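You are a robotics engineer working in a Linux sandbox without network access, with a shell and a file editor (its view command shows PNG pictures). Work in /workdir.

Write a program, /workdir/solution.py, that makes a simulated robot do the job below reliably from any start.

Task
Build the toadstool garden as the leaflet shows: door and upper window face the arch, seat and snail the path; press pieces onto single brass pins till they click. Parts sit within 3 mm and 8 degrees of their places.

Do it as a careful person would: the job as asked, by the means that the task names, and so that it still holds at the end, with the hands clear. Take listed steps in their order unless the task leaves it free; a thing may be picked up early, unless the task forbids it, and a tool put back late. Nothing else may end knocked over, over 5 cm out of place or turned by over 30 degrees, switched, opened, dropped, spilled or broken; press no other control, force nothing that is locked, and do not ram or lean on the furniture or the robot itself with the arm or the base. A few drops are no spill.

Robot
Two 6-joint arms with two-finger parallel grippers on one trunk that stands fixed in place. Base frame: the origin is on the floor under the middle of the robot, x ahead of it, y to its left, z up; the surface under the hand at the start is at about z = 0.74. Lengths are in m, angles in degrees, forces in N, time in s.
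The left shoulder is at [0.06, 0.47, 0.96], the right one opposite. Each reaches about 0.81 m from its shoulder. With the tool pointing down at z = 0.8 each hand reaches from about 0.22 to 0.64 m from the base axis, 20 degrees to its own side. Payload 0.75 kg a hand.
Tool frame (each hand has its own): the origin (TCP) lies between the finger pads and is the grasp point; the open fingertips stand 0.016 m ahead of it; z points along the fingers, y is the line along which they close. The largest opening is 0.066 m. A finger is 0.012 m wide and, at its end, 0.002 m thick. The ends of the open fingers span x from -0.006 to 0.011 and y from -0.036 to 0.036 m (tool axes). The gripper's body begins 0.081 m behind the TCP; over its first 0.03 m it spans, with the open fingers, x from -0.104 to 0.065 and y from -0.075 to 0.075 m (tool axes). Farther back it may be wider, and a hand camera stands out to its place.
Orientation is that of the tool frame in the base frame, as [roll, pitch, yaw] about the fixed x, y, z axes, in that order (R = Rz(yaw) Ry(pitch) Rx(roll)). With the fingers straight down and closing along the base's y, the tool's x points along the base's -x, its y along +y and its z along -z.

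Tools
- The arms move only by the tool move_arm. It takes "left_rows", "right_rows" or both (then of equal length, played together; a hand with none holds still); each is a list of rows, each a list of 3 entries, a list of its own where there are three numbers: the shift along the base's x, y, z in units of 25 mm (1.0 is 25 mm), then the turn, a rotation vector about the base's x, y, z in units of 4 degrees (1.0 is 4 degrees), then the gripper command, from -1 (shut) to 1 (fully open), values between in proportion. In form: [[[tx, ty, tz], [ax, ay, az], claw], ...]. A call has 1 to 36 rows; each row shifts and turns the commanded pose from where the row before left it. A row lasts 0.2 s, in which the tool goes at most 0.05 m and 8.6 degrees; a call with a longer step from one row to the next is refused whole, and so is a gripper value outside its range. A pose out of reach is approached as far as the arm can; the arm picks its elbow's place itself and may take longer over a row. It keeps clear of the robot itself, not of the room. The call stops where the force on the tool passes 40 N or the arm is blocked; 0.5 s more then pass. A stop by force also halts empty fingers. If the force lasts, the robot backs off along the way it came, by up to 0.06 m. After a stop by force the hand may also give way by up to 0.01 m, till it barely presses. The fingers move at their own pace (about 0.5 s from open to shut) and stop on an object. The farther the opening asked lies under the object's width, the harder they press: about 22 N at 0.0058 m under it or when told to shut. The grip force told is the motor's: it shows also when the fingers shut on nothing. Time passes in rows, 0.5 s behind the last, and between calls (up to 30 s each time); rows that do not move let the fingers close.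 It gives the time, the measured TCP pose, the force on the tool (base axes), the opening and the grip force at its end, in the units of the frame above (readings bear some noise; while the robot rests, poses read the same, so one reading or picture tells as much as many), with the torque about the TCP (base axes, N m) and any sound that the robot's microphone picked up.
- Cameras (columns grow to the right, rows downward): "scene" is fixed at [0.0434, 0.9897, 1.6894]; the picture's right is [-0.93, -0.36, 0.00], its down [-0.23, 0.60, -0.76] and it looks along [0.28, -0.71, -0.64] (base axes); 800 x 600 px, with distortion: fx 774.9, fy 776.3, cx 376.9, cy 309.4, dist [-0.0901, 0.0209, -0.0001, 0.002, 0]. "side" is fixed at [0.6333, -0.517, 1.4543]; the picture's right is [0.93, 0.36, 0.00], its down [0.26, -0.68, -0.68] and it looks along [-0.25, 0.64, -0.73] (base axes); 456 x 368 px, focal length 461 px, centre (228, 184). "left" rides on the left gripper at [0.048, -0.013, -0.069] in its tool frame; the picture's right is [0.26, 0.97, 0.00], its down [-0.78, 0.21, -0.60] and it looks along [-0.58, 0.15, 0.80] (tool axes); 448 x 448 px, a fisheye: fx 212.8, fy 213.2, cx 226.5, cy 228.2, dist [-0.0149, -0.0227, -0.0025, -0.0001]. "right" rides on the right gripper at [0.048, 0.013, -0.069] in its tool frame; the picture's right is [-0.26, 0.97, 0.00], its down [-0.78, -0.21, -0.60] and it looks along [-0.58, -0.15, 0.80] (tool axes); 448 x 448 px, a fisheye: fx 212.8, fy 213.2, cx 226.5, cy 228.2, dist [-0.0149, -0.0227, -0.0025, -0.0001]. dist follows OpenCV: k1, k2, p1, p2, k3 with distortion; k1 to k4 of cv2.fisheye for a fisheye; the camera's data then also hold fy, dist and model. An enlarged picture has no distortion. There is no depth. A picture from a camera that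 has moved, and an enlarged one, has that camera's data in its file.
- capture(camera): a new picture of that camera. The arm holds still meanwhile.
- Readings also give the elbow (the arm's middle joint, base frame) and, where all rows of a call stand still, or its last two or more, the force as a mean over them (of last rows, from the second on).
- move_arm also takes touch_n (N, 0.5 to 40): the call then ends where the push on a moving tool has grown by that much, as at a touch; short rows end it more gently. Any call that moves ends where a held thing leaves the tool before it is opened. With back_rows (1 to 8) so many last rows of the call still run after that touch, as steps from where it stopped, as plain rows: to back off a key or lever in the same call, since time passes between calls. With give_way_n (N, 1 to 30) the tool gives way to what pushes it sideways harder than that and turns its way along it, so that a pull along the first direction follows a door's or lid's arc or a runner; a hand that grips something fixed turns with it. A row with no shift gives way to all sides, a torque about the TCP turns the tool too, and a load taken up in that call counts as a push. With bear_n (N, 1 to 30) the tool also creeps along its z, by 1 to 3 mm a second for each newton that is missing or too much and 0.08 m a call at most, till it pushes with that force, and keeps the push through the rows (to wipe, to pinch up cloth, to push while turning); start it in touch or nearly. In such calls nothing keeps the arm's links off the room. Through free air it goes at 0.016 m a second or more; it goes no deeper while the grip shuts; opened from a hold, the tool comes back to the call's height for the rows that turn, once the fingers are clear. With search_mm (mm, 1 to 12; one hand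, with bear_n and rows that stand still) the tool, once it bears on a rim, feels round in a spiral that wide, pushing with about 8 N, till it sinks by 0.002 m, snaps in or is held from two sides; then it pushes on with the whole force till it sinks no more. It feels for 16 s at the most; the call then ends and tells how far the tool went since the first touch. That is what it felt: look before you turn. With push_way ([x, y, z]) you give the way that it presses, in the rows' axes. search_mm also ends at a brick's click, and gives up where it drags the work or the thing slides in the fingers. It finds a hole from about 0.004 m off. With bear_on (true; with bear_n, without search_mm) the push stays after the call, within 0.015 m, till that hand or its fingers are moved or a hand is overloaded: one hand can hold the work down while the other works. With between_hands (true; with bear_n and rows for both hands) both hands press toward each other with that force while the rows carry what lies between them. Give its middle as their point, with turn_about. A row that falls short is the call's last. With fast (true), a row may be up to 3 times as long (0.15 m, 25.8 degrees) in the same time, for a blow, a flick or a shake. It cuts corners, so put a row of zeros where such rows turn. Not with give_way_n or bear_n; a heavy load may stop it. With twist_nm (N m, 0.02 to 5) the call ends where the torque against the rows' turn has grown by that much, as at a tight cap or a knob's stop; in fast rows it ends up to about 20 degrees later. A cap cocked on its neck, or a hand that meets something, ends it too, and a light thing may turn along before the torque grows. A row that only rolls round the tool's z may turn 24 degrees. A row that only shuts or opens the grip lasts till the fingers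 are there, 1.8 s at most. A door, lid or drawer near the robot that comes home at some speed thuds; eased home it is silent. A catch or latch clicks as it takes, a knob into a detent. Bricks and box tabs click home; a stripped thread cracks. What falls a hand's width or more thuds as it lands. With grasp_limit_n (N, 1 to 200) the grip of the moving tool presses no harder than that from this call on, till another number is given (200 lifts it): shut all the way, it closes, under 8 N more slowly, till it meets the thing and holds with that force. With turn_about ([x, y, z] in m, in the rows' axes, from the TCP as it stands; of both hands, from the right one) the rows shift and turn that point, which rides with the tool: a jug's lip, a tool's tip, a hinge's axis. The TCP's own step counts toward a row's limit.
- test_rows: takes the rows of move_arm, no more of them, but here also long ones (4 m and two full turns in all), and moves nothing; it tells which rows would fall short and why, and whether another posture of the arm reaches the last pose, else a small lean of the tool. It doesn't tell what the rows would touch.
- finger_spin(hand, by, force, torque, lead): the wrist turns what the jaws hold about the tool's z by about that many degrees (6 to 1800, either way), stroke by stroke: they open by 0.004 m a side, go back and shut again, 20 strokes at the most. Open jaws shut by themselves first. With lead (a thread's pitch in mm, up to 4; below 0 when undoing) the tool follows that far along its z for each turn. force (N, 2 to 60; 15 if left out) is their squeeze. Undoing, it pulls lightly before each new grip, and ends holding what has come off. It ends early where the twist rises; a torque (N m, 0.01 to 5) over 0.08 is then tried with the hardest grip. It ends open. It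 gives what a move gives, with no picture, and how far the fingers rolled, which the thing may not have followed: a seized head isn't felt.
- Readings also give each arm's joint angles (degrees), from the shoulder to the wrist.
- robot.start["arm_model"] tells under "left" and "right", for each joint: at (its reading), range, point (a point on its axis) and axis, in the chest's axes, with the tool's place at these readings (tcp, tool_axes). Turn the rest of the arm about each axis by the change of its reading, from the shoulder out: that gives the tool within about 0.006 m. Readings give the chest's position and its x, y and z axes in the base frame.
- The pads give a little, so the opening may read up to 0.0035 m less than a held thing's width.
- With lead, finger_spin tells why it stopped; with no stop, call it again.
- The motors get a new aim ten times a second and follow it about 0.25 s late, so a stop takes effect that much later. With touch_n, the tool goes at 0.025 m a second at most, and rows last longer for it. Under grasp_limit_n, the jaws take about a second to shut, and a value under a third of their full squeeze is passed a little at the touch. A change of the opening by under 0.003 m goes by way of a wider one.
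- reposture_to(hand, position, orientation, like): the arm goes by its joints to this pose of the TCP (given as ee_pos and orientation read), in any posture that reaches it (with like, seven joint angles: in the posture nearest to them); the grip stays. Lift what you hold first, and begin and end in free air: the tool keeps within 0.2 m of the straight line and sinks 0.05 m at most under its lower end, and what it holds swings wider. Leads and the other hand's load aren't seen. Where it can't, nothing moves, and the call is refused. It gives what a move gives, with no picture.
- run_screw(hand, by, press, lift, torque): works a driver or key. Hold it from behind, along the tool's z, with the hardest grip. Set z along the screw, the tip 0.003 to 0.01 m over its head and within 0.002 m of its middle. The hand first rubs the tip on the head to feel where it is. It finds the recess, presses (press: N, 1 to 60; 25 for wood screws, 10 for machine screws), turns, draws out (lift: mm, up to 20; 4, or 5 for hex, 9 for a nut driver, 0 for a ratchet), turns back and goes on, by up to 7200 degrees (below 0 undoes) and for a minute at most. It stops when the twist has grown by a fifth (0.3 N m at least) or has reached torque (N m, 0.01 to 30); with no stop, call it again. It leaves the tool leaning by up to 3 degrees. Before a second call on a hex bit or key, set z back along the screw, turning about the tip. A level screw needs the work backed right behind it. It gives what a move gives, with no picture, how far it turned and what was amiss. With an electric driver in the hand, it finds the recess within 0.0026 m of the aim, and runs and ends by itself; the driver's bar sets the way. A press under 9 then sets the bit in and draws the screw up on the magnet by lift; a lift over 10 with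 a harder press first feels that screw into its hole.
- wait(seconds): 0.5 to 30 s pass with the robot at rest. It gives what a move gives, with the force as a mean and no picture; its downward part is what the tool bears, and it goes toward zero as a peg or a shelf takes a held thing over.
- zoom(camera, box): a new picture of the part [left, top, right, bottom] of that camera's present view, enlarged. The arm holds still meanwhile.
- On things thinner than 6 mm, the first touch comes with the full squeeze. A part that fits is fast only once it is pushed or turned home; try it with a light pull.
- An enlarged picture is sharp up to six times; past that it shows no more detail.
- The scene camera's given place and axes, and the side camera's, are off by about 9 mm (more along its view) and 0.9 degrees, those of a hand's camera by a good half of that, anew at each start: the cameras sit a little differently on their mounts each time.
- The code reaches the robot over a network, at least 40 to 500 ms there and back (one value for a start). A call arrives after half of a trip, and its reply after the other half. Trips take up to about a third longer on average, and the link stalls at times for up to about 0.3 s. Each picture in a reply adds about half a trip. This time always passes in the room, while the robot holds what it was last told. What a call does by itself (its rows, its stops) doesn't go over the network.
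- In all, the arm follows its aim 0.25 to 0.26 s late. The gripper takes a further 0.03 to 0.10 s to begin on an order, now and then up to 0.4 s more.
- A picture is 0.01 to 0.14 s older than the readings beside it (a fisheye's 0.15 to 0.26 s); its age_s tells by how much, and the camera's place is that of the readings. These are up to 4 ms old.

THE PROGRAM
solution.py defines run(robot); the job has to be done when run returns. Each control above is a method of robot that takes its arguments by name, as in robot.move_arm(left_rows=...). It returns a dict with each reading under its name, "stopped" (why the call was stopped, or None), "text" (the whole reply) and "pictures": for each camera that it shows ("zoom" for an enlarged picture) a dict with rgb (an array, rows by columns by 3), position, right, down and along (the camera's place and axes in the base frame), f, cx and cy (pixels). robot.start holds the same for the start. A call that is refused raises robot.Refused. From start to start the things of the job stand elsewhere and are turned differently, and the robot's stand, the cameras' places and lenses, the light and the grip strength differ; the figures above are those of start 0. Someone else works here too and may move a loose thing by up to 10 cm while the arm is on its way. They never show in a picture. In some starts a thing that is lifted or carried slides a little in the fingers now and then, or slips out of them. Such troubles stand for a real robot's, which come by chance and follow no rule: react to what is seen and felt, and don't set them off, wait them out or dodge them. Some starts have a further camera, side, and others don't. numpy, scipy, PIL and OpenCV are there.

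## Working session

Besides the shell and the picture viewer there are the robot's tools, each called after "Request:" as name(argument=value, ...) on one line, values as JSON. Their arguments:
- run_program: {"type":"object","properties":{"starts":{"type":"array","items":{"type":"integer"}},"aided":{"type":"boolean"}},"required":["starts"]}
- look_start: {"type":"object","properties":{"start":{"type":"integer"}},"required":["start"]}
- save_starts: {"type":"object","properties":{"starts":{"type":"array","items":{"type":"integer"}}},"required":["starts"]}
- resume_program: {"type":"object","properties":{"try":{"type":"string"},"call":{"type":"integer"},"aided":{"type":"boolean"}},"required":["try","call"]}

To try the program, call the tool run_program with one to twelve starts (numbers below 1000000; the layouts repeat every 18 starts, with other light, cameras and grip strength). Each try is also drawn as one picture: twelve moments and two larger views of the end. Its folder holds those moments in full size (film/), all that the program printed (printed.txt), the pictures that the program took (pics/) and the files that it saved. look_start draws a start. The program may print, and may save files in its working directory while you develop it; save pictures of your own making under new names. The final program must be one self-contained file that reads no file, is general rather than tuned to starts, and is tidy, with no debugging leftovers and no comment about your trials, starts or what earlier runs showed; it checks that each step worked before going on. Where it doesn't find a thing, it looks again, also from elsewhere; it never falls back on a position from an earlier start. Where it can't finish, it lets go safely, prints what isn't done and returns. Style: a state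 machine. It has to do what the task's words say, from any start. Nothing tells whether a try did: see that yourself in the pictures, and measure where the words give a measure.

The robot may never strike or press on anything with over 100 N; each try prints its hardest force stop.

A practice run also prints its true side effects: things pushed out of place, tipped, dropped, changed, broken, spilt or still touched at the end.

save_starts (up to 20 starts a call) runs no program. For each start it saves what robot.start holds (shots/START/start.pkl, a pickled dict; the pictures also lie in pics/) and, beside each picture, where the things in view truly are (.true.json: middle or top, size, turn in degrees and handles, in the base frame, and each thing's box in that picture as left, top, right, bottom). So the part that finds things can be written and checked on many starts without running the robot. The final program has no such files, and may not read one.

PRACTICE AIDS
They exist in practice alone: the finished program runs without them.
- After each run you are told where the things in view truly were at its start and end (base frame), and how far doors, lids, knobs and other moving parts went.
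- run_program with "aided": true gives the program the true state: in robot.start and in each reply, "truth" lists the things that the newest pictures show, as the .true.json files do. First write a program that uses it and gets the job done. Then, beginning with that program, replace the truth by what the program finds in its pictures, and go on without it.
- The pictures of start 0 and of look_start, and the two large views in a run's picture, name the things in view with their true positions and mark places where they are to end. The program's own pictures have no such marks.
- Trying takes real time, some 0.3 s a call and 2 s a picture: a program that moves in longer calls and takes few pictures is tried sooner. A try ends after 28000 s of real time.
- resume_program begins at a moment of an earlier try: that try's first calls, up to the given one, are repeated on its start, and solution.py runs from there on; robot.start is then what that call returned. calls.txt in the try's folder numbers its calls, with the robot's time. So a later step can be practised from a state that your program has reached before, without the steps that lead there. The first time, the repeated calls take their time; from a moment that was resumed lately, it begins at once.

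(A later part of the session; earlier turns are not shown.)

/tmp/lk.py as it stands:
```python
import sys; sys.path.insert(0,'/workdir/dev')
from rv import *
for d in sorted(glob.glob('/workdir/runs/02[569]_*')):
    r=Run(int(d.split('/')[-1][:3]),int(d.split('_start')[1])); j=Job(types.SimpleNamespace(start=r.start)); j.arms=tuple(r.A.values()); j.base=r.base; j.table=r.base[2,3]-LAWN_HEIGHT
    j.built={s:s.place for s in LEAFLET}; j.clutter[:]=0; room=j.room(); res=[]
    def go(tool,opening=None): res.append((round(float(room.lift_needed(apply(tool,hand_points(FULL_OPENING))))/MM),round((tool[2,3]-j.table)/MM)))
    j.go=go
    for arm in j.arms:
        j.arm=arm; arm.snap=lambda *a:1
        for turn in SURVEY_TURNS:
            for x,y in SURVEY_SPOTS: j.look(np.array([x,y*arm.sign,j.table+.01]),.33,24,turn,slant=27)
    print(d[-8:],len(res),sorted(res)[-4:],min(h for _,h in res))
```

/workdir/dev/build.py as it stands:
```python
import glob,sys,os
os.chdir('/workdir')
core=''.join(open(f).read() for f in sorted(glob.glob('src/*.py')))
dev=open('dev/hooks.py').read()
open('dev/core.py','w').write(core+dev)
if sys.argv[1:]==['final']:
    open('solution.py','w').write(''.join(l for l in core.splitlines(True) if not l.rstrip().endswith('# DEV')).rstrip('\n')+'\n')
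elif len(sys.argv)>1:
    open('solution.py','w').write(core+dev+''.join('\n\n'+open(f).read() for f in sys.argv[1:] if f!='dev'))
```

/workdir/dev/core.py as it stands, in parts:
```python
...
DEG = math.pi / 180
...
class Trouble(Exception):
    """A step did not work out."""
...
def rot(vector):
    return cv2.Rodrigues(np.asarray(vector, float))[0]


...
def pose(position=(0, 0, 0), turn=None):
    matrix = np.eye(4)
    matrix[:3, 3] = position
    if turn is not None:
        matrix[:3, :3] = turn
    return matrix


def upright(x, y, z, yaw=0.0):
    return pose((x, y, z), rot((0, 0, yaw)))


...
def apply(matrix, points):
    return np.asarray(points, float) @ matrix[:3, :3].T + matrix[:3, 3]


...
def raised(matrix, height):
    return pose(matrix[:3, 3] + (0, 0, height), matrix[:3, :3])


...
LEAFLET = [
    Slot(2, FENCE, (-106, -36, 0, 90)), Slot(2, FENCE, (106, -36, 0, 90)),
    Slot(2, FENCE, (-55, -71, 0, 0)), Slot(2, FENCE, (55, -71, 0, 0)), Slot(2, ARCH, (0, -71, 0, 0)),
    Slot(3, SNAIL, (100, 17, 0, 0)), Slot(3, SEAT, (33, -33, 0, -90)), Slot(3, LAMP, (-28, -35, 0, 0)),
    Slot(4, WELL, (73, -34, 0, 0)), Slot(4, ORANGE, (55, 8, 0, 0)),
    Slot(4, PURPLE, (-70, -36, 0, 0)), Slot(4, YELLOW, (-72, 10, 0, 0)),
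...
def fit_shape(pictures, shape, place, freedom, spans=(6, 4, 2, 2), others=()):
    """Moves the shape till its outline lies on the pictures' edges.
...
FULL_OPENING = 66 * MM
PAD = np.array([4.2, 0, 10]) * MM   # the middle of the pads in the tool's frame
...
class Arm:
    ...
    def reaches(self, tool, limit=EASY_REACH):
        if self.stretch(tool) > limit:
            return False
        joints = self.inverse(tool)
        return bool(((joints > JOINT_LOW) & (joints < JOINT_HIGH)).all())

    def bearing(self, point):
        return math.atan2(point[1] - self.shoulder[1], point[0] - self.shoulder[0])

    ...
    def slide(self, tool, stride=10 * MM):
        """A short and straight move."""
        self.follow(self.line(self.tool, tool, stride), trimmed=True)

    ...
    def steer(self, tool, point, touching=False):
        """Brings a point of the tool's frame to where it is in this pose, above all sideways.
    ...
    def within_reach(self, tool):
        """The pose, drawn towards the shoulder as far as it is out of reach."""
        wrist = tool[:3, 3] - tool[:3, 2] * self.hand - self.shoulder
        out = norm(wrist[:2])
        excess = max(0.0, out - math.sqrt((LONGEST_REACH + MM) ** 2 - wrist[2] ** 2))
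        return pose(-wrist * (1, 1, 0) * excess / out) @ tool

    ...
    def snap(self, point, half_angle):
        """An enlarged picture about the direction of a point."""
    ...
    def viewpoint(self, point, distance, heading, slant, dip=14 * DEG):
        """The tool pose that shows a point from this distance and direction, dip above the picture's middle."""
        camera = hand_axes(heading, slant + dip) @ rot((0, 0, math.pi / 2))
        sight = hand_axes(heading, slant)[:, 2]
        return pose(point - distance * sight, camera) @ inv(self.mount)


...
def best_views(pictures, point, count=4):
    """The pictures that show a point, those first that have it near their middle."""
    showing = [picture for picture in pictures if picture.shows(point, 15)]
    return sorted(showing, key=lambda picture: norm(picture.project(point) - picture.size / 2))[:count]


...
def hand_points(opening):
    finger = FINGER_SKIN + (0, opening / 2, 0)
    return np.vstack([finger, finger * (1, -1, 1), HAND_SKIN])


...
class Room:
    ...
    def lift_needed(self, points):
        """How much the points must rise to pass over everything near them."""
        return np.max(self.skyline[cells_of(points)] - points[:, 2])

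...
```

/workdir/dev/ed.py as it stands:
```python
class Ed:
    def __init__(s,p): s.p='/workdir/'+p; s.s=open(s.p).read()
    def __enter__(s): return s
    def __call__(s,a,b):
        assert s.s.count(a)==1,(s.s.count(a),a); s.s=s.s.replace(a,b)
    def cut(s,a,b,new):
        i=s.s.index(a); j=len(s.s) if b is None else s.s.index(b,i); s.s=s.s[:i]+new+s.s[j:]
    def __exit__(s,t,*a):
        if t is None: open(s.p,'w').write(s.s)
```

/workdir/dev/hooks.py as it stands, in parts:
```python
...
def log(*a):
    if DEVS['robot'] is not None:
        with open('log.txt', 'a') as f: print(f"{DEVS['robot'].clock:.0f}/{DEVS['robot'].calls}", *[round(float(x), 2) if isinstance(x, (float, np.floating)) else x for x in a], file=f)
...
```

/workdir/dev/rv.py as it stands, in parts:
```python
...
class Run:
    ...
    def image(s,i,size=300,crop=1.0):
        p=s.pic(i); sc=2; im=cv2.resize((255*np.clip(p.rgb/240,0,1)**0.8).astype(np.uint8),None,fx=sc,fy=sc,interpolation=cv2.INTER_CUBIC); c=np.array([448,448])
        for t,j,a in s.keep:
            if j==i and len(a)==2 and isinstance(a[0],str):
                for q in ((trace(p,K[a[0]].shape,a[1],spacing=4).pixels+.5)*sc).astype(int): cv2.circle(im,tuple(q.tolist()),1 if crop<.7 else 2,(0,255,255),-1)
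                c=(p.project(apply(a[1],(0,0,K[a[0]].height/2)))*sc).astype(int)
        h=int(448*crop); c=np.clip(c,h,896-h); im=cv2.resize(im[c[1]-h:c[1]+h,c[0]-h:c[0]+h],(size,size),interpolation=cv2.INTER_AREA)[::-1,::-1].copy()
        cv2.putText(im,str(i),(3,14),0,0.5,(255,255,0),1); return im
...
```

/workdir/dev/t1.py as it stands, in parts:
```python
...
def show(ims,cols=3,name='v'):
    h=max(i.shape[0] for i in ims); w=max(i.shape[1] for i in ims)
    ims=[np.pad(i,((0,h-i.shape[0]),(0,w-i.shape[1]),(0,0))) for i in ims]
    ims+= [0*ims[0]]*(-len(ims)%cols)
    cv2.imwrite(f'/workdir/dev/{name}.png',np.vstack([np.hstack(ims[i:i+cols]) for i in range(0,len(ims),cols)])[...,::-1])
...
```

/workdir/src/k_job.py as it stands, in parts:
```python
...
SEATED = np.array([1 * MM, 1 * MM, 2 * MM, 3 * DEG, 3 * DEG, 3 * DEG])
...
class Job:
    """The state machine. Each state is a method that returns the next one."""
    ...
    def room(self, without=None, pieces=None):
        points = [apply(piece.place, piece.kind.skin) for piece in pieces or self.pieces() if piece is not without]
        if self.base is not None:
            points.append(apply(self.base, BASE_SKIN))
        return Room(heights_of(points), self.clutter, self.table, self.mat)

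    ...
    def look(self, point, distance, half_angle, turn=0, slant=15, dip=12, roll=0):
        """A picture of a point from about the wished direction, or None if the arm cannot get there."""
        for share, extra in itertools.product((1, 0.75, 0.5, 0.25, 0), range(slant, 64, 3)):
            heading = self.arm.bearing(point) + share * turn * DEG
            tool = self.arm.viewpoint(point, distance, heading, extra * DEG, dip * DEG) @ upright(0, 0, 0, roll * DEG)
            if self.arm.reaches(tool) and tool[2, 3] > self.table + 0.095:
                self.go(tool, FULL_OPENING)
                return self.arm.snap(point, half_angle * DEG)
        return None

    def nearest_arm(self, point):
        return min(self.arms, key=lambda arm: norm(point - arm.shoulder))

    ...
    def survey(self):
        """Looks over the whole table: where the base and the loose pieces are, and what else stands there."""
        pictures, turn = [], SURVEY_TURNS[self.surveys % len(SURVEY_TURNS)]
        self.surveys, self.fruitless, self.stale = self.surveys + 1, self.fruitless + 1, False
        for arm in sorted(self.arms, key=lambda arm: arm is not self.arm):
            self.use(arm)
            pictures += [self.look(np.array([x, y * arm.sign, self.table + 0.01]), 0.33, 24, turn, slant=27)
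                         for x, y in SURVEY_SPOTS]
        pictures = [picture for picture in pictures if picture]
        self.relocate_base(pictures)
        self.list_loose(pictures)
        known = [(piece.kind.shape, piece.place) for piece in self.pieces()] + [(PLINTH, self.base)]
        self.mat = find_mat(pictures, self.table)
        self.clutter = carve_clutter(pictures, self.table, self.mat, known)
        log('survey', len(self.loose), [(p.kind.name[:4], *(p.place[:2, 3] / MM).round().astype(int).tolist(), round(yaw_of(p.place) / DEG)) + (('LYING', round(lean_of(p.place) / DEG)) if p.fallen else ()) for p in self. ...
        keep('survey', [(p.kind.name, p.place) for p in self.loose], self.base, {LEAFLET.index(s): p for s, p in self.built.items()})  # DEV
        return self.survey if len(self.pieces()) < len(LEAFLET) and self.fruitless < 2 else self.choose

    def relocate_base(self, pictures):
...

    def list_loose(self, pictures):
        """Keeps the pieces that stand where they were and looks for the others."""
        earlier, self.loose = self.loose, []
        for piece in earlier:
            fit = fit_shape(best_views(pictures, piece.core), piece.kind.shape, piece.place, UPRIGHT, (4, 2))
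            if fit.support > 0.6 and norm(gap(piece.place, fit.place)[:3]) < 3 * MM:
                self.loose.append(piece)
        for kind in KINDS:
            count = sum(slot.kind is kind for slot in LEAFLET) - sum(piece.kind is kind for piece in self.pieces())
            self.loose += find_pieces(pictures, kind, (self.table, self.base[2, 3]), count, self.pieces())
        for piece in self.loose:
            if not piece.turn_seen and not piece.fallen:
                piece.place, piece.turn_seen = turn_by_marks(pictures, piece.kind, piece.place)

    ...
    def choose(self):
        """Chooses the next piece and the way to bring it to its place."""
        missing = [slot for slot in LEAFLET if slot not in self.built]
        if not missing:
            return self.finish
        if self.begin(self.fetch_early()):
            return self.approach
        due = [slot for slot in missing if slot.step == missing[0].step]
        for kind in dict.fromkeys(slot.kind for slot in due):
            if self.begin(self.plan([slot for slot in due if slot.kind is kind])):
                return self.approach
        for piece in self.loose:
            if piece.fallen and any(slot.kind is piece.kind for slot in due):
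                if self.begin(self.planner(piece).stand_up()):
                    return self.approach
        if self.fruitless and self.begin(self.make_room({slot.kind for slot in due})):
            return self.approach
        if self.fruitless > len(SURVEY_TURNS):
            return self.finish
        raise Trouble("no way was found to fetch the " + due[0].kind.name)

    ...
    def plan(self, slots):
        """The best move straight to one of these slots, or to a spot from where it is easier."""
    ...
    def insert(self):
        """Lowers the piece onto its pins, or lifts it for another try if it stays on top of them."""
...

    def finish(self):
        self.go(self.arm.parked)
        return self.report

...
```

```bash
cd /workdir/dev && python - <<'E'
from ed import Ed
with Ed('src/k_job.py') as e:
    e.cut('''        for share, extra in itertools.product((1, 0.75''','''    def nearest_arm''','''        room, hand = self.room(), hand_points(FULL_OPENING)
        for share, extra in itertools.product((1, 0.75, 0.5, 0.25, 0), range(slant, 64, 3)):
            heading = self.arm.bearing(point) + share * turn * DEG
            tool = self.arm.viewpoint(point, distance, heading, extra * DEG, dip * DEG) @ upright(0, 0, 0, roll * DEG)
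            clear = raised(tool, max(room.lift_needed(apply(tool, hand)), 0))
            if self.arm.reaches(clear) and tool[2, 3] > self.table + 0.095:
                self.go(clear, FULL_OPENING)
                return self.arm.snap(point, half_angle * DEG)
        return None

''')
    e('''        self.relocate_base(pictures)
        self.list_loose(pictures)
''','''        self.relocate_base(pictures)
        while slot := self.vacated(pictures):
            del self.built[slot]
        self.list_loose(pictures)
''')
    e('''    def list_loose(self, pictures):
''','''    def vacated(self, pictures):
        """A filled slot whose piece the pictures show to be gone, or None."""
        placed = {slot: (slot.kind.shape, self.base @ own) for slot, own in self.built.items()}
        for slot, (shape, place) in reversed(placed.items()):
            others = [body for other, body in placed.items() if other is not slot]
            fit = fit_shape(best_views(pictures, apply(place, slot.kind.core)), shape, place, SEATED, (4, 2), others)
            log('   filled', slot.kind.name, fit.support, fit.length)  # DEV
            if fit.length > 60 and fit.support < 0.25:
                return slot
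        return None

    def list_loose(self, pictures):
''')
    e('''        if not missing:
            return self.finish
''','''        if not missing:
            return self.finish if self.fruitless else self.inspect
''')
    e('''    def finish(self):
''','''    def inspect(self):
        """Makes sure from two sides that every piece is still in its place."""
        middle = apply(self.base, (0, 0, 0.04))
        pictures = list(filter(None, (self.look(middle, 0.33, 26, turn, slant=40) for turn in (-30, 50))))
        self.relocate_base(pictures)
        if slot := self.vacated(pictures):
            raise Trouble("the " + slot.kind.name + " has left its place")
        return self.finish

    def finish(self):
''')
E
cat >> hooks.py <<'E'

def forget_piece(plan):
    """fault injection: one piece is ticked off without having been placed"""
    import os
    start = int(os.getcwd().split('_start')[1]); todo = list(plan.get(start, ())); choose = Job.choose
    def lying(self):
        for index in todo[:]:
            slot = LEAFLET[index]
            if len(self.built) == index:
                todo.remove(index); slot = slot if slot not in self.built else next(s for s in LEAFLET if s.kind is slot.kind and s not in self.built)
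                self.loose.remove(next(p for p in self.loose if p.kind is slot.kind)); self.built[slot] = slot.place; log('INJECT forget', slot.kind.name)
        return choose(self)
    Job.choose = lying

def overreach(starts):
    """fault injection: steers outward above the garden till the arm is at its end"""
    import os
    todo = [int(os.getcwd().split('_start')[1]) in starts]; insert = Job.insert
    def stretching(self):
        if todo[0] and len(self.built) == 1:
            todo[0] = False; arm = self.arm; log('INJECT reach'); arm.slide(arm.within_reach(raised(arm.tool, 0.03)))
            out = rot((0, 0, arm.bearing(arm.tool[:3, 3]))) @ (0.012, 0, 0)
            for _ in range(25): arm.steer(pose(out) @ arm.tool, PAD)
        return insert(self)
    Job.insert = stretching
E
cat > x_drop.py <<'E'
forget_piece({114: [3], 115: [7]})
overreach({116, 117})
E
cd .. && python dev/build.py dev dev/x_drop.py && python -c "import solution" && cd dev && python /tmp/lk.py | head -5; cd ..
```

```text
Traceback (most recent call last):
  File "<string>", line 1, in <module>
    import solution
  File "/workdir/solution.py", line 2237, in <module>
    forget_piece({114: [3], 115: [7]})
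    ~~~~~~~~~~~~^^^^^^^^^^^^^^^^^^^^^^
  File "/workdir/solution.py", line 2214, in forget_piece
    start = int(os.getcwd().split('_start')[1]); todo = list(plan.get(start, ())); choose = Job.choose
                ~~~~~~~~~~~~~~~~~~~~~~~~~~~^^^
IndexError: list index out of range
bash: NOTES.md: Permission denied
```

```bash
cd /workdir/dev && python /tmp/lk.py | head -5; cd /workdir; tail -3 solution.py
```

```text
_start75 60 [(0, 213), (0, 215), (0, 223), (0, 223)] 129
_start78 60 [(0, 166), (0, 214), (0, 222), (0, 222)] 132
_start79 60 [(0, 209), (0, 211), (0, 222), (0, 222)] 143
_start80 60 [(-16, 218), (0, 155), (0, 211), (0, 216)] 133
_start81 60 [(0, 198), (0, 214), (0, 222), (0, 223)] 134

forget_piece({114: [3], 115: [7]})
overreach({116, 117})
```

Request:
run_program(starts=[114,115,116,117,118,119,120], aided=true)

```text
start 114: the program ran to its end; ended at 1598 s after 1097 calls; force stops 0; side effects: none; picture: runs/032_start114/film.png
truly, at the start (base frame, m): garden base middle [0.482, 0.062, 0.753], turned -90.0 degrees; picket fence middle [0.336, -0.148, 0.755], turned -14.0 degrees; picket fence middle [0.403, -0.162, 0.755], turned 48.0 degrees; picket fence middle [0.64, 0.05, 0.755], turned -79.0 degrees; picket fence middle [0.355, 0.013, 0.755], turned 127.0 degrees; rose arch middle [0.487, -0.122, 0.768], turned -84.0 degrees; blue garden seat middle [0.498, -0.191, 0.755], turned 101.0 degrees; orange snail middle [0.366, 0.075, 0.756], turned -85.0 degrees; battery tea light middle [0.416, 0.321, 0.757], turned -167.0 degrees; lower cottage storey middle [0.383, 0.245, 0.763], turned -58.0 degrees; upper cottage storey middle [0.512, 0.319, 0.767], turned -101.0 degrees; red cottage roof middle [0.622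, 0.26, 0.771], turned -178.0 degrees; stone well middle [0.372, -0.097, 0.75], turned -59.0 degrees; tiny yellow toadstool middle [0.611, -0.159, 0.758], turned 107.0 degrees; tiny purple toadstool middle [0.661, -0.195, 0.758], turned -87.0 degrees; tiny orange toadstool middle [0.64, -0.044, 0.758], turned -56.0 degrees
truly, at the end (base frame, m): garden base middle [0.482, 0.062, 0.753], turned -90.0 degrees; picket fence middle [0.41, 0.007, 0.773], turned 90.0 degrees; picket fence middle [0.446, -0.044, 0.773], turned -180.0 degrees; picket fence middle [0.446, 0.168, 0.773], turned 0.0 degrees; picket fence middle [0.411, 0.117, 0.773], turned 90.0 degrees; rose arch middle [0.411, 0.062, 0.786], turned -90.0 degrees; blue garden seat middle [0.448, 0.03, 0.773], turned -180.0 degrees; orange snail middle [0.499, -0.034, 0.774], turned -90.0 degrees; battery tea light middle [0.513, 0.063, 0.775], turned 72.0 degrees; lower cottage storey middle [0.513, 0.063, 0.781], turned -90.0 degrees; upper cottage storey middle [0.513, 0.063, 0.824], turned -90.0 degrees; red cottage roof middle [0.513, 0.063, 0.872], turned 169.0 degrees; stone well middle [0.448, -0.011, 0.768], turned 108.0 degrees; tiny yellow toadstool middle [0.492, 0.134, 0.776], turned -107.0 degrees; tiny purple toadstool middle [0.446, 0.132, 0.776], turned -5.0 degrees; tiny orange toadstool middle [0.49, 0.007, 0.776], turned -7.0 degrees
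trouble: the arch is not where it was
trouble: the arch is not where it was
trouble: the arch is not where it was
trouble: the arch is not where it was
trouble: the arch is not where it was
trouble: the arch is not where it was
the garden is built
cpu 206 shots 270 MB 350

start 115: the program ran to its end; ended at 1333 s after 811 calls; force stops 0; side effects: none; picture: runs/032_start115/film.png
truly, at the start (base frame, m): garden base middle [0.482, 0.012, 0.753], turned -90.0 degrees; picket fence middle [0.605, -0.178, 0.755], turned -84.0 degrees; picket fence middle [0.467, -0.247, 0.755], turned 20.0 degrees; picket fence middle [0.605, -0.087, 0.755], turned 75.0 degrees; picket fence middle [0.306, -0.216, 0.755], turned 129.0 degrees; rose arch middle [0.53, -0.147, 0.768], turned -81.0 degrees; blue garden seat middle [0.549, -0.281, 0.755], turned -93.0 degrees; orange snail middle [0.426, -0.14, 0.756], turned -137.0 degrees; battery tea light middle [0.49, 0.208, 0.757], turned 59.0 degrees; lower cottage storey middle [0.344, 0.015, 0.763], turned 16.0 degrees; upper cottage storey middle [0.365, 0.211, 0.767], turned 139.0 degrees; red cottage roof middle [0.603, 0.258, 0.771], turned 4.0 degrees; stone well middle [0.391, -0.205, 0.75], turned -54.0 degrees; tiny yellow toadstool middle [0.344, -0.08, 0.758], turned -179.0 degrees; tiny purple toadstool middle [0.544, -0.223, 0.758], turned -116.0 degrees; tiny orange toadstool middle [0.607, 0.025, 0.758], turned 13.0 degrees
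truly, at the end (base frame, m): garden base middle [0.482, 0.012, 0.753], turned -90.0 degrees; picket fence middle [0.445, 0.118, 0.773], turned 0.0 degrees; picket fence middle [0.411, -0.043, 0.773], turned 89.0 degrees; picket fence middle [0.411, 0.067, 0.773], turned 90.0 degrees; picket fence middle [0.446, -0.094, 0.773], turned 0.0 degrees; rose arch middle [0.411, 0.012, 0.786], turned -91.0 degrees; blue garden seat middle [0.449, -0.021, 0.773], turned 180.0 degrees; orange snail middle [0.499, -0.084, 0.774], turned -91.0 degrees; battery tea light middle [0.514, 0.012, 0.775], turned 75.0 degrees; lower cottage storey middle [0.513, 0.012, 0.781], turned -90.0 degrees; upper cottage storey middle [0.512, 0.012, 0.824], turned -90.0 degrees; red cottage roof middle [0.512, 0.011, 0.872], turned -56.0 degrees; stone well middle [0.448, -0.061, 0.768], turned -8.0 degrees; tiny yellow toadstool middle [0.492, 0.084, 0.776], turned -145.0 degrees; tiny purple toadstool middle [0.446, 0.082, 0.776], turned -11.0 degrees; tiny orange toadstool middle [0.49, -0.043, 0.776], turned 81.0 degrees
trouble: the arm was stopped: stopped in row 9 (left hand): the held thing left the tool; the commanded pose is now the measured one
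the garden is built
cpu 80 shots 160 MB 365

start 116: the program ran to its end; ended at 1159 s after 813 calls; force stops 0; side effects: none; picture: runs/032_start116/film.png
truly, at the start (base frame, m): garden base middle [0.47, -0.099, 0.753], turned -89.0 degrees; picket fence middle [0.542, -0.284, 0.755], turned -153.0 degrees; picket fence middle [0.605, -0.135, 0.755], turned -176.0 degrees; picket fence middle [0.68, -0.268, 0.755], turned 84.0 degrees; picket fence middle [0.723, -0.301, 0.755], turned -50.0 degrees; rose arch middle [0.594, -0.203, 0.768], turned -75.0 degrees; blue garden seat middle [0.586, -0.34, 0.755], turned -130.0 degrees; orange snail middle [0.486, -0.277, 0.756], turned 51.0 degrees; battery tea light middle [0.292, 0.161, 0.757], turned -133.0 degrees; lower cottage storey middle [0.397, 0.143, 0.763], turned -67.0 degrees; upper cottage storey middle [0.485, 0.142, 0.767], turned -110.0 degrees; red cottage roof middle [0.585, 0.13, 0.771], turned -92.0 degrees; stone well middle [0.357, -0.252, 0.75], turned -85.0 degrees; tiny yellow toadstool middle [0.427, -0.265, 0.758], turned -28.0 degrees; tiny purple toadstool middle [0.326, -0.171, 0.758], turned -133.0 degrees; tiny orange toadstool middle [0.282, -0.25, 0.758], turned 111.0 degrees
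truly, at the end (base frame, m): garden base middle [0.47, -0.099, 0.753], turned -89.0 degrees; picket fence middle [0.436, -0.206, 0.773], turned -179.0 degrees; picket fence middle [0.397, -0.046, 0.773], turned -88.0 degrees; picket fence middle [0.432, 0.006, 0.773], turned 1.0 degrees; picket fence middle [0.4, -0.156, 0.773], turned -89.0 degrees; rose arch middle [0.399, -0.101, 0.786], turned -88.0 degrees; blue garden seat middle [0.437, -0.133, 0.773], turned -179.0 degrees; orange snail middle [0.488, -0.195, 0.774], turned -88.0 degrees; battery tea light middle [0.501, -0.098, 0.775], turned -135.0 degrees; lower cottage storey middle [0.501, -0.1, 0.781], turned -89.0 degrees; upper cottage storey middle [0.501, -0.1, 0.824], turned -88.0 degrees; red cottage roof middle [0.501, -0.1, 0.872], turned -151.0 degrees; stone well middle [0.437, -0.173, 0.768], turned -35.0 degrees; tiny yellow toadstool middle [0.478, -0.027, 0.776], turned 16.0 degrees; tiny purple toadstool middle [0.432, -0.03, 0.776], turned -104.0 degrees; tiny orange toadstool middle [0.479, -0.154, 0.776], turned -95.0 degrees
trouble: the arm is at the end of its reach
the garden is built
cpu 78 shots 162 MB 362

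start 117: the program ran to its end; ended at 1097 s after 891 calls; force stops 0; side effects: none; picture: runs/032_start117/film.png
truly, at the start (base frame, m): garden base middle [0.487, 0.029, 0.753], turned -91.0 degrees; picket fence middle [0.636, -0.174, 0.755], turned 133.0 degrees; picket fence middle [0.666, -0.268, 0.755], turned -4.0 degrees; picket fence middle [0.572, -0.173, 0.755], turned 78.0 degrees; picket fence middle [0.295, -0.042, 0.755], turned -167.0 degrees; rose arch middle [0.52, -0.203, 0.768], turned -97.0 degrees; blue garden seat middle [0.317, -0.089, 0.755], turned 160.0 degrees; orange snail middle [0.352, -0.029, 0.756], turned 7.0 degrees; battery tea light middle [0.311, 0.178, 0.757], turned -77.0 degrees; lower cottage storey middle [0.392, 0.223, 0.763], turned -172.0 degrees; upper cottage storey middle [0.648, 0.039, 0.767], turned -15.0 degrees; red cottage roof middle [0.603, 0.245, 0.771], turned 165.0 degrees; stone well middle [0.433, -0.233, 0.75], turned -1.0 degrees; tiny yellow toadstool middle [0.404, -0.18, 0.758], turned -163.0 degrees; tiny purple toadstool middle [0.355, -0.261, 0.758], turned -136.0 degrees; tiny orange toadstool middle [0.282, 0.115, 0.758], turned 80.0 degrees
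truly, at the end (base frame, m): garden base middle [0.487, 0.029, 0.753], turned -91.0 degrees; picket fence middle [0.453, 0.135, 0.773], turned 179.0 degrees; picket fence middle [0.45, -0.076, 0.773], turned -1.0 degrees; picket fence middle [0.415, -0.025, 0.773], turned 90.0 degrees; picket fence middle [0.416, 0.085, 0.773], turned 89.0 degrees; rose arch middle [0.416, 0.03, 0.786], turned -91.0 degrees; blue garden seat middle [0.454, -0.004, 0.773], turned 179.0 degrees; orange snail middle [0.503, -0.068, 0.774], turned -91.0 degrees; battery tea light middle [0.518, 0.029, 0.775], turned -126.0 degrees; lower cottage storey middle [0.52, 0.029, 0.781], turned -91.0 degrees; upper cottage storey middle [0.52, 0.028, 0.824], turned -94.0 degrees; red cottage roof middle [0.52, 0.028, 0.872], turned 164.0 degrees; stone well middle [0.452, -0.043, 0.768], turned 13.0 degrees; tiny yellow toadstool middle [0.498, 0.101, 0.776], turned 147.0 degrees; tiny purple toadstool middle [0.452, 0.1, 0.776], turned -119.0 degrees; tiny orange toadstool middle [0.494, -0.026, 0.776], turned 128.0 degrees
trouble: the arm is at the end of its reach
the garden is built
cpu 79 shots 165 MB 349

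start 118: the program ran to its end; ended at 869 s after 719 calls; force stops 0; side effects: none; picture: runs/032_start118/film.png
truly, at the start (base frame, m): garden base middle [0.482, -0.088, 0.753], turned -90.0 degrees; picket fence middle [0.509, -0.318, 0.755], turned -105.0 degrees; picket fence middle [0.423, -0.258, 0.755], turned 13.0 degrees; picket fence middle [0.32, -0.272, 0.755], turned -53.0 degrees; picket fence middle [0.605, -0.162, 0.755], turned 128.0 degrees; rose arch middle [0.546, -0.304, 0.768], turned -91.0 degrees; blue garden seat middle [0.594, -0.345, 0.755], turned 129.0 degrees; orange snail middle [0.292, -0.003, 0.756], turned 14.0 degrees; battery tea light middle [0.326, -0.069, 0.757], turned 159.0 degrees; lower cottage storey middle [0.389, 0.119, 0.763], turned -83.0 degrees; upper cottage storey middle [0.482, 0.116, 0.767], turned -98.0 degrees; red cottage roof middle [0.587, 0.139, 0.771], turned -88.0 degrees; stone well middle [0.276, 0.054, 0.75], turned 3.0 degrees; tiny yellow toadstool middle [0.274, -0.141, 0.758], turned 120.0 degrees; tiny purple toadstool middle [0.291, -0.198, 0.758], turned 33.0 degrees; tiny orange toadstool middle [0.326, -0.336, 0.758], turned 174.0 degrees
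truly, at the end (base frame, m): garden base middle [0.482, -0.088, 0.753], turned -90.0 degrees; picket fence middle [0.41, -0.143, 0.773], turned -90.0 degrees; picket fence middle [0.41, -0.033, 0.773], turned 90.0 degrees; picket fence middle [0.446, -0.194, 0.773], turned 180.0 degrees; picket fence middle [0.446, 0.018, 0.773], turned -180.0 degrees; rose arch middle [0.411, -0.088, 0.786], turned -91.0 degrees; blue garden seat middle [0.448, -0.121, 0.773], turned 179.0 degrees; orange snail middle [0.498, -0.185, 0.774], turned -90.0 degrees; battery tea light middle [0.514, -0.088, 0.775], turned -176.0 degrees; lower cottage storey middle [0.513, -0.087, 0.781], turned -90.0 degrees; upper cottage storey middle [0.513, -0.088, 0.824], turned -90.0 degrees; red cottage roof middle [0.512, -0.088, 0.872], turned -132.0 degrees; stone well middle [0.448, -0.161, 0.768], turned 16.0 degrees; tiny yellow toadstool middle [0.492, -0.016, 0.776], turned -3.0 degrees; tiny purple toadstool middle [0.446, -0.018, 0.776], turned 6.0 degrees; tiny orange toadstool middle [0.49, -0.143, 0.776], turned 114.0 degrees
the garden is built
cpu 70 shots 137 MB 360

start 119: the program ran to its end; ended at 1136 s after 798 calls; force stops 0; side effects: none; picture: runs/032_start119/film.png
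truly, at the start (base frame, m): garden base middle [0.482, 0.112, 0.753], turned -90.0 degrees; picket fence middle [0.583, -0.14, 0.755], turned -18.0 degrees; picket fence middle [0.6, 0.216, 0.755], turned -100.0 degrees; picket fence middle [0.488, -0.123, 0.755], turned 110.0 degrees; picket fence middle [0.638, 0.105, 0.755], turned 90.0 degrees; rose arch middle [0.557, -0.075, 0.768], turned -79.0 degrees; blue garden seat middle [0.653, -0.074, 0.755], turned -179.0 degrees; orange snail middle [0.438, -0.055, 0.756], turned 91.0 degrees; battery tea light middle [0.286, 0.133, 0.757], turned -168.0 degrees; lower cottage storey middle [0.412, 0.32, 0.763], turned -73.0 degrees; upper cottage storey middle [0.533, 0.307, 0.767], turned -98.0 degrees; red cottage roof middle [0.653, 0.315, 0.771], turned -86.0 degrees; stone well middle [0.289, 0.06, 0.75], turned 59.0 degrees; tiny yellow toadstool middle [0.308, -0.042, 0.758], turned 88.0 degrees; tiny purple toadstool middle [0.363, 0.065, 0.758], turned 83.0 degrees; tiny orange toadstool middle [0.297, 0.202, 0.758], turned -56.0 degrees
truly, at the end (base frame, m): garden base middle [0.477, 0.143, 0.753], turned -90.0 degrees; picket fence middle [0.442, 0.036, 0.773], turned -1.0 degrees; picket fence middle [0.406, 0.197, 0.773], turned -90.0 degrees; picket fence middle [0.407, 0.087, 0.773], turned 90.0 degrees; picket fence middle [0.441, 0.249, 0.773], turned 0.0 degrees; rose arch middle [0.407, 0.142, 0.786], turned -90.0 degrees; blue garden seat middle [0.444, 0.109, 0.773], turned -179.0 degrees; orange snail middle [0.495, 0.047, 0.774], turned -90.0 degrees; battery tea light middle [0.509, 0.143, 0.775], turned -17.0 degrees; lower cottage storey middle [0.509, 0.143, 0.781], turned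 -90.0 degrees; upper cottage storey middle [0.509, 0.143, 0.824], turned -89.0 degrees; red cottage roof middle [0.51, 0.143, 0.872], turned -101.0 degrees; stone well middle [0.444, 0.069, 0.768], turned 101.0 degrees; tiny yellow toadstool middle [0.487, 0.215, 0.776], turned 127.0 degrees; tiny purple toadstool middle [0.441, 0.212, 0.776], turned 6.0 degrees; tiny orange toadstool middle [0.486, 0.088, 0.776], turned 15.0 degrees
trouble: the views of the lawn do not agree
the garden is built
cpu 97 shots 160 MB 351

start 120: the program ran to its end; ended at 1114 s after 805 calls; force stops 0; side effects: none; picture: runs/032_start120/film.png
truly, at the start (base frame, m): garden base middle [0.512, -0.039, 0.753], turned -86.0 degrees; picket fence middle [0.687, -0.158, 0.755], turned 135.0 degrees; picket fence middle [0.519, -0.221, 0.755], turned -40.0 degrees; picket fence middle [0.571, -0.283, 0.755], turned -33.0 degrees; picket fence middle [0.355, -0.192, 0.755], turned -116.0 degrees; rose arch middle [0.569, -0.214, 0.768], turned -82.0 degrees; blue garden seat middle [0.421, -0.29, 0.755], turned -148.0 degrees; orange snail middle [0.343, -0.271, 0.756], turned 111.0 degrees; battery tea light middle [0.425, 0.219, 0.757], turned -105.0 degrees; lower cottage storey middle [0.44, 0.142, 0.763], turned -81.0 degrees; upper cottage storey middle [0.539, 0.192, 0.767], turned -115.0 degrees; red cottage roof middle [0.643, 0.173, 0.771], turned -85.0 degrees; stone well middle [0.343, -0.117, 0.75], turned -141.0 degrees; tiny yellow toadstool middle [0.618, -0.207, 0.758], turned -145.0 degrees; tiny purple toadstool middle [0.416, -0.222, 0.758], turned -105.0 degrees; tiny orange toadstool middle [0.664, -0.049, 0.758], turned 140.0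 degrees
truly, at the end (base frame, m): garden base middle [0.511, -0.039, 0.753], turned -86.0 degrees; picket fence middle [0.467, 0.064, 0.773], turned -175.0 degrees; picket fence middle [0.437, 0.01, 0.773], turned 94.0 degrees; picket fence middle [0.483, -0.148, 0.773], turned -176.0 degrees; picket fence middle [0.444, -0.1, 0.773], turned -86.0 degrees; rose arch middle [0.44, -0.045, 0.786], turned -87.0 degrees; blue garden seat middle [0.481, -0.075, 0.773], turned -176.0 degrees; orange snail middle [0.535, -0.134, 0.774], turned -86.0 degrees; battery tea light middle [0.544, -0.037, 0.775], turned -98.0 degrees; lower cottage storey middle [0.543, -0.036, 0.781], turned -85.0 degrees; upper cottage storey middle [0.543, -0.036, 0.824], turned -86.0 degrees; red cottage roof middle [0.544, -0.036, 0.872], turned -126.0 degrees; stone well middle [0.483, -0.115, 0.768], turned 47.0 degrees; tiny yellow toadstool middle [0.516, 0.033, 0.776], turned -126.0 degrees; tiny purple toadstool middle [0.47, 0.028, 0.776], turned -98.0 degrees; tiny orange toadstool middle [0.523, -0.094, 0.776], turned -135.0 degrees
the garden is built
cpu 74 shots 144 MB 365
```

```bash
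cd /workdir; grep -n "INJECT\|TROUBLE\|ITEM\|  look\|found" runs/032_start114/log.txt | sed -n 5,42p | cut -c1-150; grep -n -B4 -A1 "INJECT\|TROUBLE" runs/032_start115/log.txt | grep -v shot | cut -c1-130 | head -20; grep -h "cal\|ref" runs/032_start119/log.txt; for s in 114 115 116 117 118 119 120; do grep filled runs/032_start$s/log.txt | tail -19 | awk '{printf "%s:%s/%s ", substr($3,1,3), $(NF-1), $NF}'; echo; done
```

```text
49:168/88    found orange toadstool 0.62 230 [644.9 -49.4 766.7] 0.0
50:168/88    found fence 0.67 284 [360.8   9.5 755.2] 0.0
51:168/88    found fence 0.64 271 [ 340.1 -151.3  755.3] 0.0
52:168/88    found fence 0.64 270 [ 407.1 -165.4  755.5] 0.0
56:168/88 ITEM fence (-55, -71, 0, 0) from [360.8   9.5] left [18.  0. 17.] tilt 10.0 cost 1.61
58:203/91   look 0.98 [-0.2  0.5  0.   0.  -0.   0. ]
96:234/120 ITEM fence (55, -71, 0, 0) from [ 340.1 -151.3] right [18.  0. 17.] tilt 0.0 cost 4.64
98:240/123   look 0.45 [ 0.5  0.4 -0.1  0.   0.   0.3]
136:268/151 ITEM fence (106, -36, 0, 90) from [ 407.1 -165.4] right [-18.   0.  17.] tilt 0.0 cost 4.31
138:278/154   look 0.48 [ 1.1  0.3  0.  -0.  -0.  -0. ]
172:303/178 INJECT forget fence
173:303/178 ITEM arch (0, -71, 0, 0) from [ 491.2 -126.2] right [14.  0. 24.] tilt 30.0 cost 2.14
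175:309/181   look 0.19 [-3.3  7.1  0.   0.   0.  -2. ]
176:309/181 TROUBLE the arch is not where it was
202:379/224 ITEM fence aside [360.   0.] from [647.5  43.9] left [18.  0. 17.] tilt 46.0 cost 9.62
204:390/227   look 0.96 [-1.  -1.3  1.1 -0.   0.  -0.2]
225:418/247 ITEM fence (-106, -36, 0, 90) from [345.6   3.2] left [18.  0. 17.] tilt 0.0 cost 1.7
227:421/250   look 0.95 [-2.7  1.2 -0.2  0.  -0.   3.7]
263:451/277 ITEM arch aside [345.   5.] from [ 491.9 -126.5] right [14.  0. 24.] tilt 10.0 cost 0.78
265:456/280   look 0.23 [-3.8  0.3 -0.   0.   0.  -3.5]
266:456/280 TROUBLE the arch is not where it was
291:526/323    found seat 0.59 245 [ 502.4 -195.2  755.2] 0.0
292:526/323    found arch 0.6 269 [ 490.9 -126.1  790.3] 0.0
294:560/324 ITEM arch aside [330.   0.] from [ 490.9 -126.1] right [14.  0. 24.] tilt 10.0 cost 0.77
296:565/327   look 0.25 [-2.4  1.1  0.   0.   0.  -1.4]
297:565/327 TROUBLE the arch is not where it was
323:636/370 ITEM arch (0, -71, 0, 0) from [ 491.4 -126.6] right [14.  0. 24.] tilt 30.0 cost 2.13
325:641/373   look 0.21 [-2.8  7.4  0.1 -0.  -0.  -1.3]
326:641/373 TROUBLE the arch is not where it was
352:718/416 ITEM arch aside [345.   5.] from [ 491.7 -126.2] right [14.  0. 24.] tilt 10.0 cost 0.92
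354:723/419   look 0.22 [-0.6 -6.4 -0.  -0.  -0.   0.7]
355:723/419 TROUBLE the arch is not where it was
380:793/461    found seat 0.6 249 [ 502.4 -195.2  755.4] 0.0
381:793/461    found arch 0.62 270 [ 491.1 -126.2  790.5] 0.0
382:793/461    found arch 0.52 102 [ 228.7 -221.2  807.7] 0.0
384:826/462 ITEM arch aside [345.   5.] from [ 491.1 -126.2] right [14.  0. 24.] tilt 10.0 cost 0.77
386:832/465   look 0.27 [-2.8  1.1  0.   0.  -0.  -2.5]
387:832/465 TROUBLE the arch is not where it was
365-595/347   left [-1.7 -1.3 -3.5 -0.7  0.6 -0.4]
367-595/348   lawn [-0.2  0.4  0.1  0.   0.   0.1]
368-595/348  CHECK seat 0.95 [ 0.2  0.6  0.1  0.6  0.4 -0.3]
369:595/348 INJECT forget lamp
370-595/348 ITEM well (73, -34, 0, 0) from [ 386.3 -204.2] right [ 0.  0. 14.] tilt 10.0 cost 5.99
--
759-1070/658     steer [ 0.1 -0.1 -3. ] [-0.7  0.3 -4.5] -> [ 0.1 -0.1  0.7] [-0.2 -0.5 -0. ]
760-1070/658   down [-0.   0.1  0.3  0.2  0.5  0. ]
761-1071/659   shut 19.8 20.0 [ 0.2  0.2  0.3  0.4  0.4 -0. ]
762-1076/661    ! stopped in row 9 (left hand): the held thing left the tool; the commanded pose is now the measured one ['stopped
763:1076/661 TROUBLE the arm was stopped: stopped in row 9 (left hand): the held thing left the tool; the commanded pose is now th
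10/6 ref 0.93
105/47 cal 13.27 20 [471.5 137.2 758.1] -89.83
119/54 ref 0.94
214/95 cal 0.59 20 [476.4 139.5 758.3] -90.13
sma:0.89/96 roo:0.86/218 upp:0.89/100 low:0.72/153 tre:0.85/65 tre:0.81/137 tea:0.0/0 yel:0.87/99 pur:0.87/106 ora:0.82/67 wel:0.84/92 lam:0.82/131 sea:0.92/115 sna:0.69/74 arc:0.82/176 fen:0.96/152 fen:0.88/124 fen:0.93/129 fen:0.96/151 
sma:0.87/96 roo:0.86/220 lam:0.87/132 upp:0.88/105 low:0.72/153 tre:0.87/64 tre:0.79/136 tea:0.0/0 yel:0.93/100 pur:0.86/106 ora:0.85/61 wel:0.87/92 sea:0.91/103 sna:0.04/4 arc:0.87/174 fen:0.96/153 fen:0.95/146 fen:0.83/114 fen:0.92/124 
sma:0.89/94 roo:0.81/218 upp:0.86/102 low:0.72/147 tre:0.94/56 tre:0.71/143 tea:0.0/0 yel:0.95/43 pur:0.82/74 ora:0.92/97 wel:0.88/124 lam:0.88/122 sea:0.97/123 sna:0.7/155 arc:0.87/160 fen:0.94/151 fen:0.86/96 fen:0.92/110 fen:0.91/158 
sma:0.94/98 roo:0.87/212 upp:0.91/86 low:0.76/149 tre:0.86/63 tre:0.82/138 tea:0.0/0 yel:0.94/99 pur:0.84/105 ora:0.88/64 wel:0.89/90 lam:0.86/131 sea:0.85/112 sna:0.19/6 arc:0.88/174 fen:0.97/151 fen:0.87/98 fen:0.89/126 fen:0.93/149 
sma:0.9/95 roo:0.84/218 upp:0.85/103 low:0.75/149 tre:0.86/58 tre:0.7/119 tea:0.0/0 yel:0.98/43 pur:0.82/75 ora:0.91/99 wel:0.87/125 lam:0.88/123 sea:0.96/124 sna:0.75/154 arc:0.92/162 fen:0.89/105 fen:0.91/153 fen:0.91/160 fen:0.91/109 
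sma:0.96/96 roo:0.89/212 upp:0.9/91 low:0.71/153 tre:0.86/65 tre:0.83/138 tea:0.0/0 yel:0.96/97 pur:0.9/104 ora:0.97/71 wel:0.89/96 lam:0.87/129 sea:0.97/117 sna:0.79/88 arc:0.86/176 fen:0.99/142 fen:0.9/127 fen:0.88/137 fen:0.95/153 
sma:0.92/97 roo:0.86/210 upp:0.86/108 low:0.72/154 tre:0.8/138 tre:0.89/64 tea:0.0/0 yel:0.95/97 pur:0.89/110 ora:0.9/47 wel:0.85/84 lam:0.87/136 sea:0.9/105 sna:0.74/67 arc:0.87/179 fen:0.97/160 fen:0.92/167 fen:0.81/120 fen:0.85/140 
```

```bash
cd /workdir/dev && sed -n '57p;97p;137p;174p;264p' ../runs/032_start114/log.txt; python - <<'E'
from rv import *
for n,s in ((32,114),(32,115),(32,116),(32,117),(32,118),(32,119),(32,120),(29,96),(29,111)):
    r=Run(n,s); print(s,[r.A[k].gain.round(2) for k in r.A])
r=Run(32,114); idx=[i for t,i,a in r.keep if t=='look'][:4]; show([r.image(i,370,1.0) for i in idx+[1,2,11,12]],4)
E
grep -n -A22 "^COLOURS" ../src/d_kit.py; grep -n "GRASS" ../src/*.py
```

```text
203/91    shot 42
240/123    shot 47
278/154    shot 52
309/181    shot 57
456/280    shot 86
114 [array([1.14, 1.15, 1.19]), array([3.88, 3.29, 4.05])]
115 [array([0.84, 0.88, 0.91]), array([0.75, 0.82, 0.85])]
116 [array([0.84, 0.89, 0.95]), array([1.03, 1.04, 1.08])]
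117 [array([1.08, 1.  , 0.97]), array([1.1 , 1.1 , 1.13])]
118 [array([0.8 , 0.82, 0.82]), array([0.88, 0.89, 0.88])]
119 [array([0.84, 0.88, 0.95]), array([0.9 , 0.83, 0.81])]
120 [array([0.99, 0.97, 0.99]), array([1.07, 1.09, 1.14])]
96 [array([1.1 , 1.08, 1.07]), array([1.08, 1.05, 1.05])]
111 [array([1.1 , 1.01, 0.98]), array([1.1 , 0.98, 0.94])]
20:COLOURS = {
21-    "grass": [(40, 56, 32), (115, 148, 84)],
22-    "mat": [(60, 47, 54), (205, 164, 186)],
23-    "wood": [(63, 53, 40), (213, 182, 142)],
24-    "brass": [(70, 58, 15), (132, 103, 45), (203, 169, 100)],
25-    "stone": [(110, 105, 100), (190, 185, 175)],
26-    "black": [(16, 15, 16), (70, 70, 74)],
27-    "white": [(90, 86, 80), (250, 244, 234)],
28-    "grey": [(55, 53, 51), (150, 147, 145)],
29-    "beige": [(62, 53, 43), (132, 117, 98), (228, 208, 176)],
30-    "brown": [(36, 24, 18), (110, 76, 58)],
31-    "blue": [(22, 35, 58), (80, 114, 172)],
32-    "water": [(30, 49, 61), (62, 92, 111)],
33-    "fir": [(13, 21, 13), (24, 39, 25), (52, 78, 52), (74, 108, 74)],
34-    "red": [(80, 31, 28), (162, 68, 61), (200, 98, 90)],
35-    "orange": [(90, 53, 25), (180, 109, 51), (225, 146, 88)],
36-    "yellow": [(120, 95, 30), (195, 161, 58), (232, 197, 97)],
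37-    "amber": [(125, 104, 50), (185, 158, 95), (225, 200, 140)],
38-    "pane": [(75, 53, 24), (180, 140, 78)],
39-    "purple": [(55, 40, 76), (110, 85, 149), (140, 115, 182)],
40-}
41-
42-
../src/d_kit.py:18:# Each colour in shade and in full light, as seen by a camera that shows the grass as GRASS.
../src/d_kit.py:19:GRASS = np.array([90.0, 120.0, 66.0])
../src/k_job.py:115:        change = GRASS / np.median(picture.rgb[greenish(picture.rgb)], 0)
```

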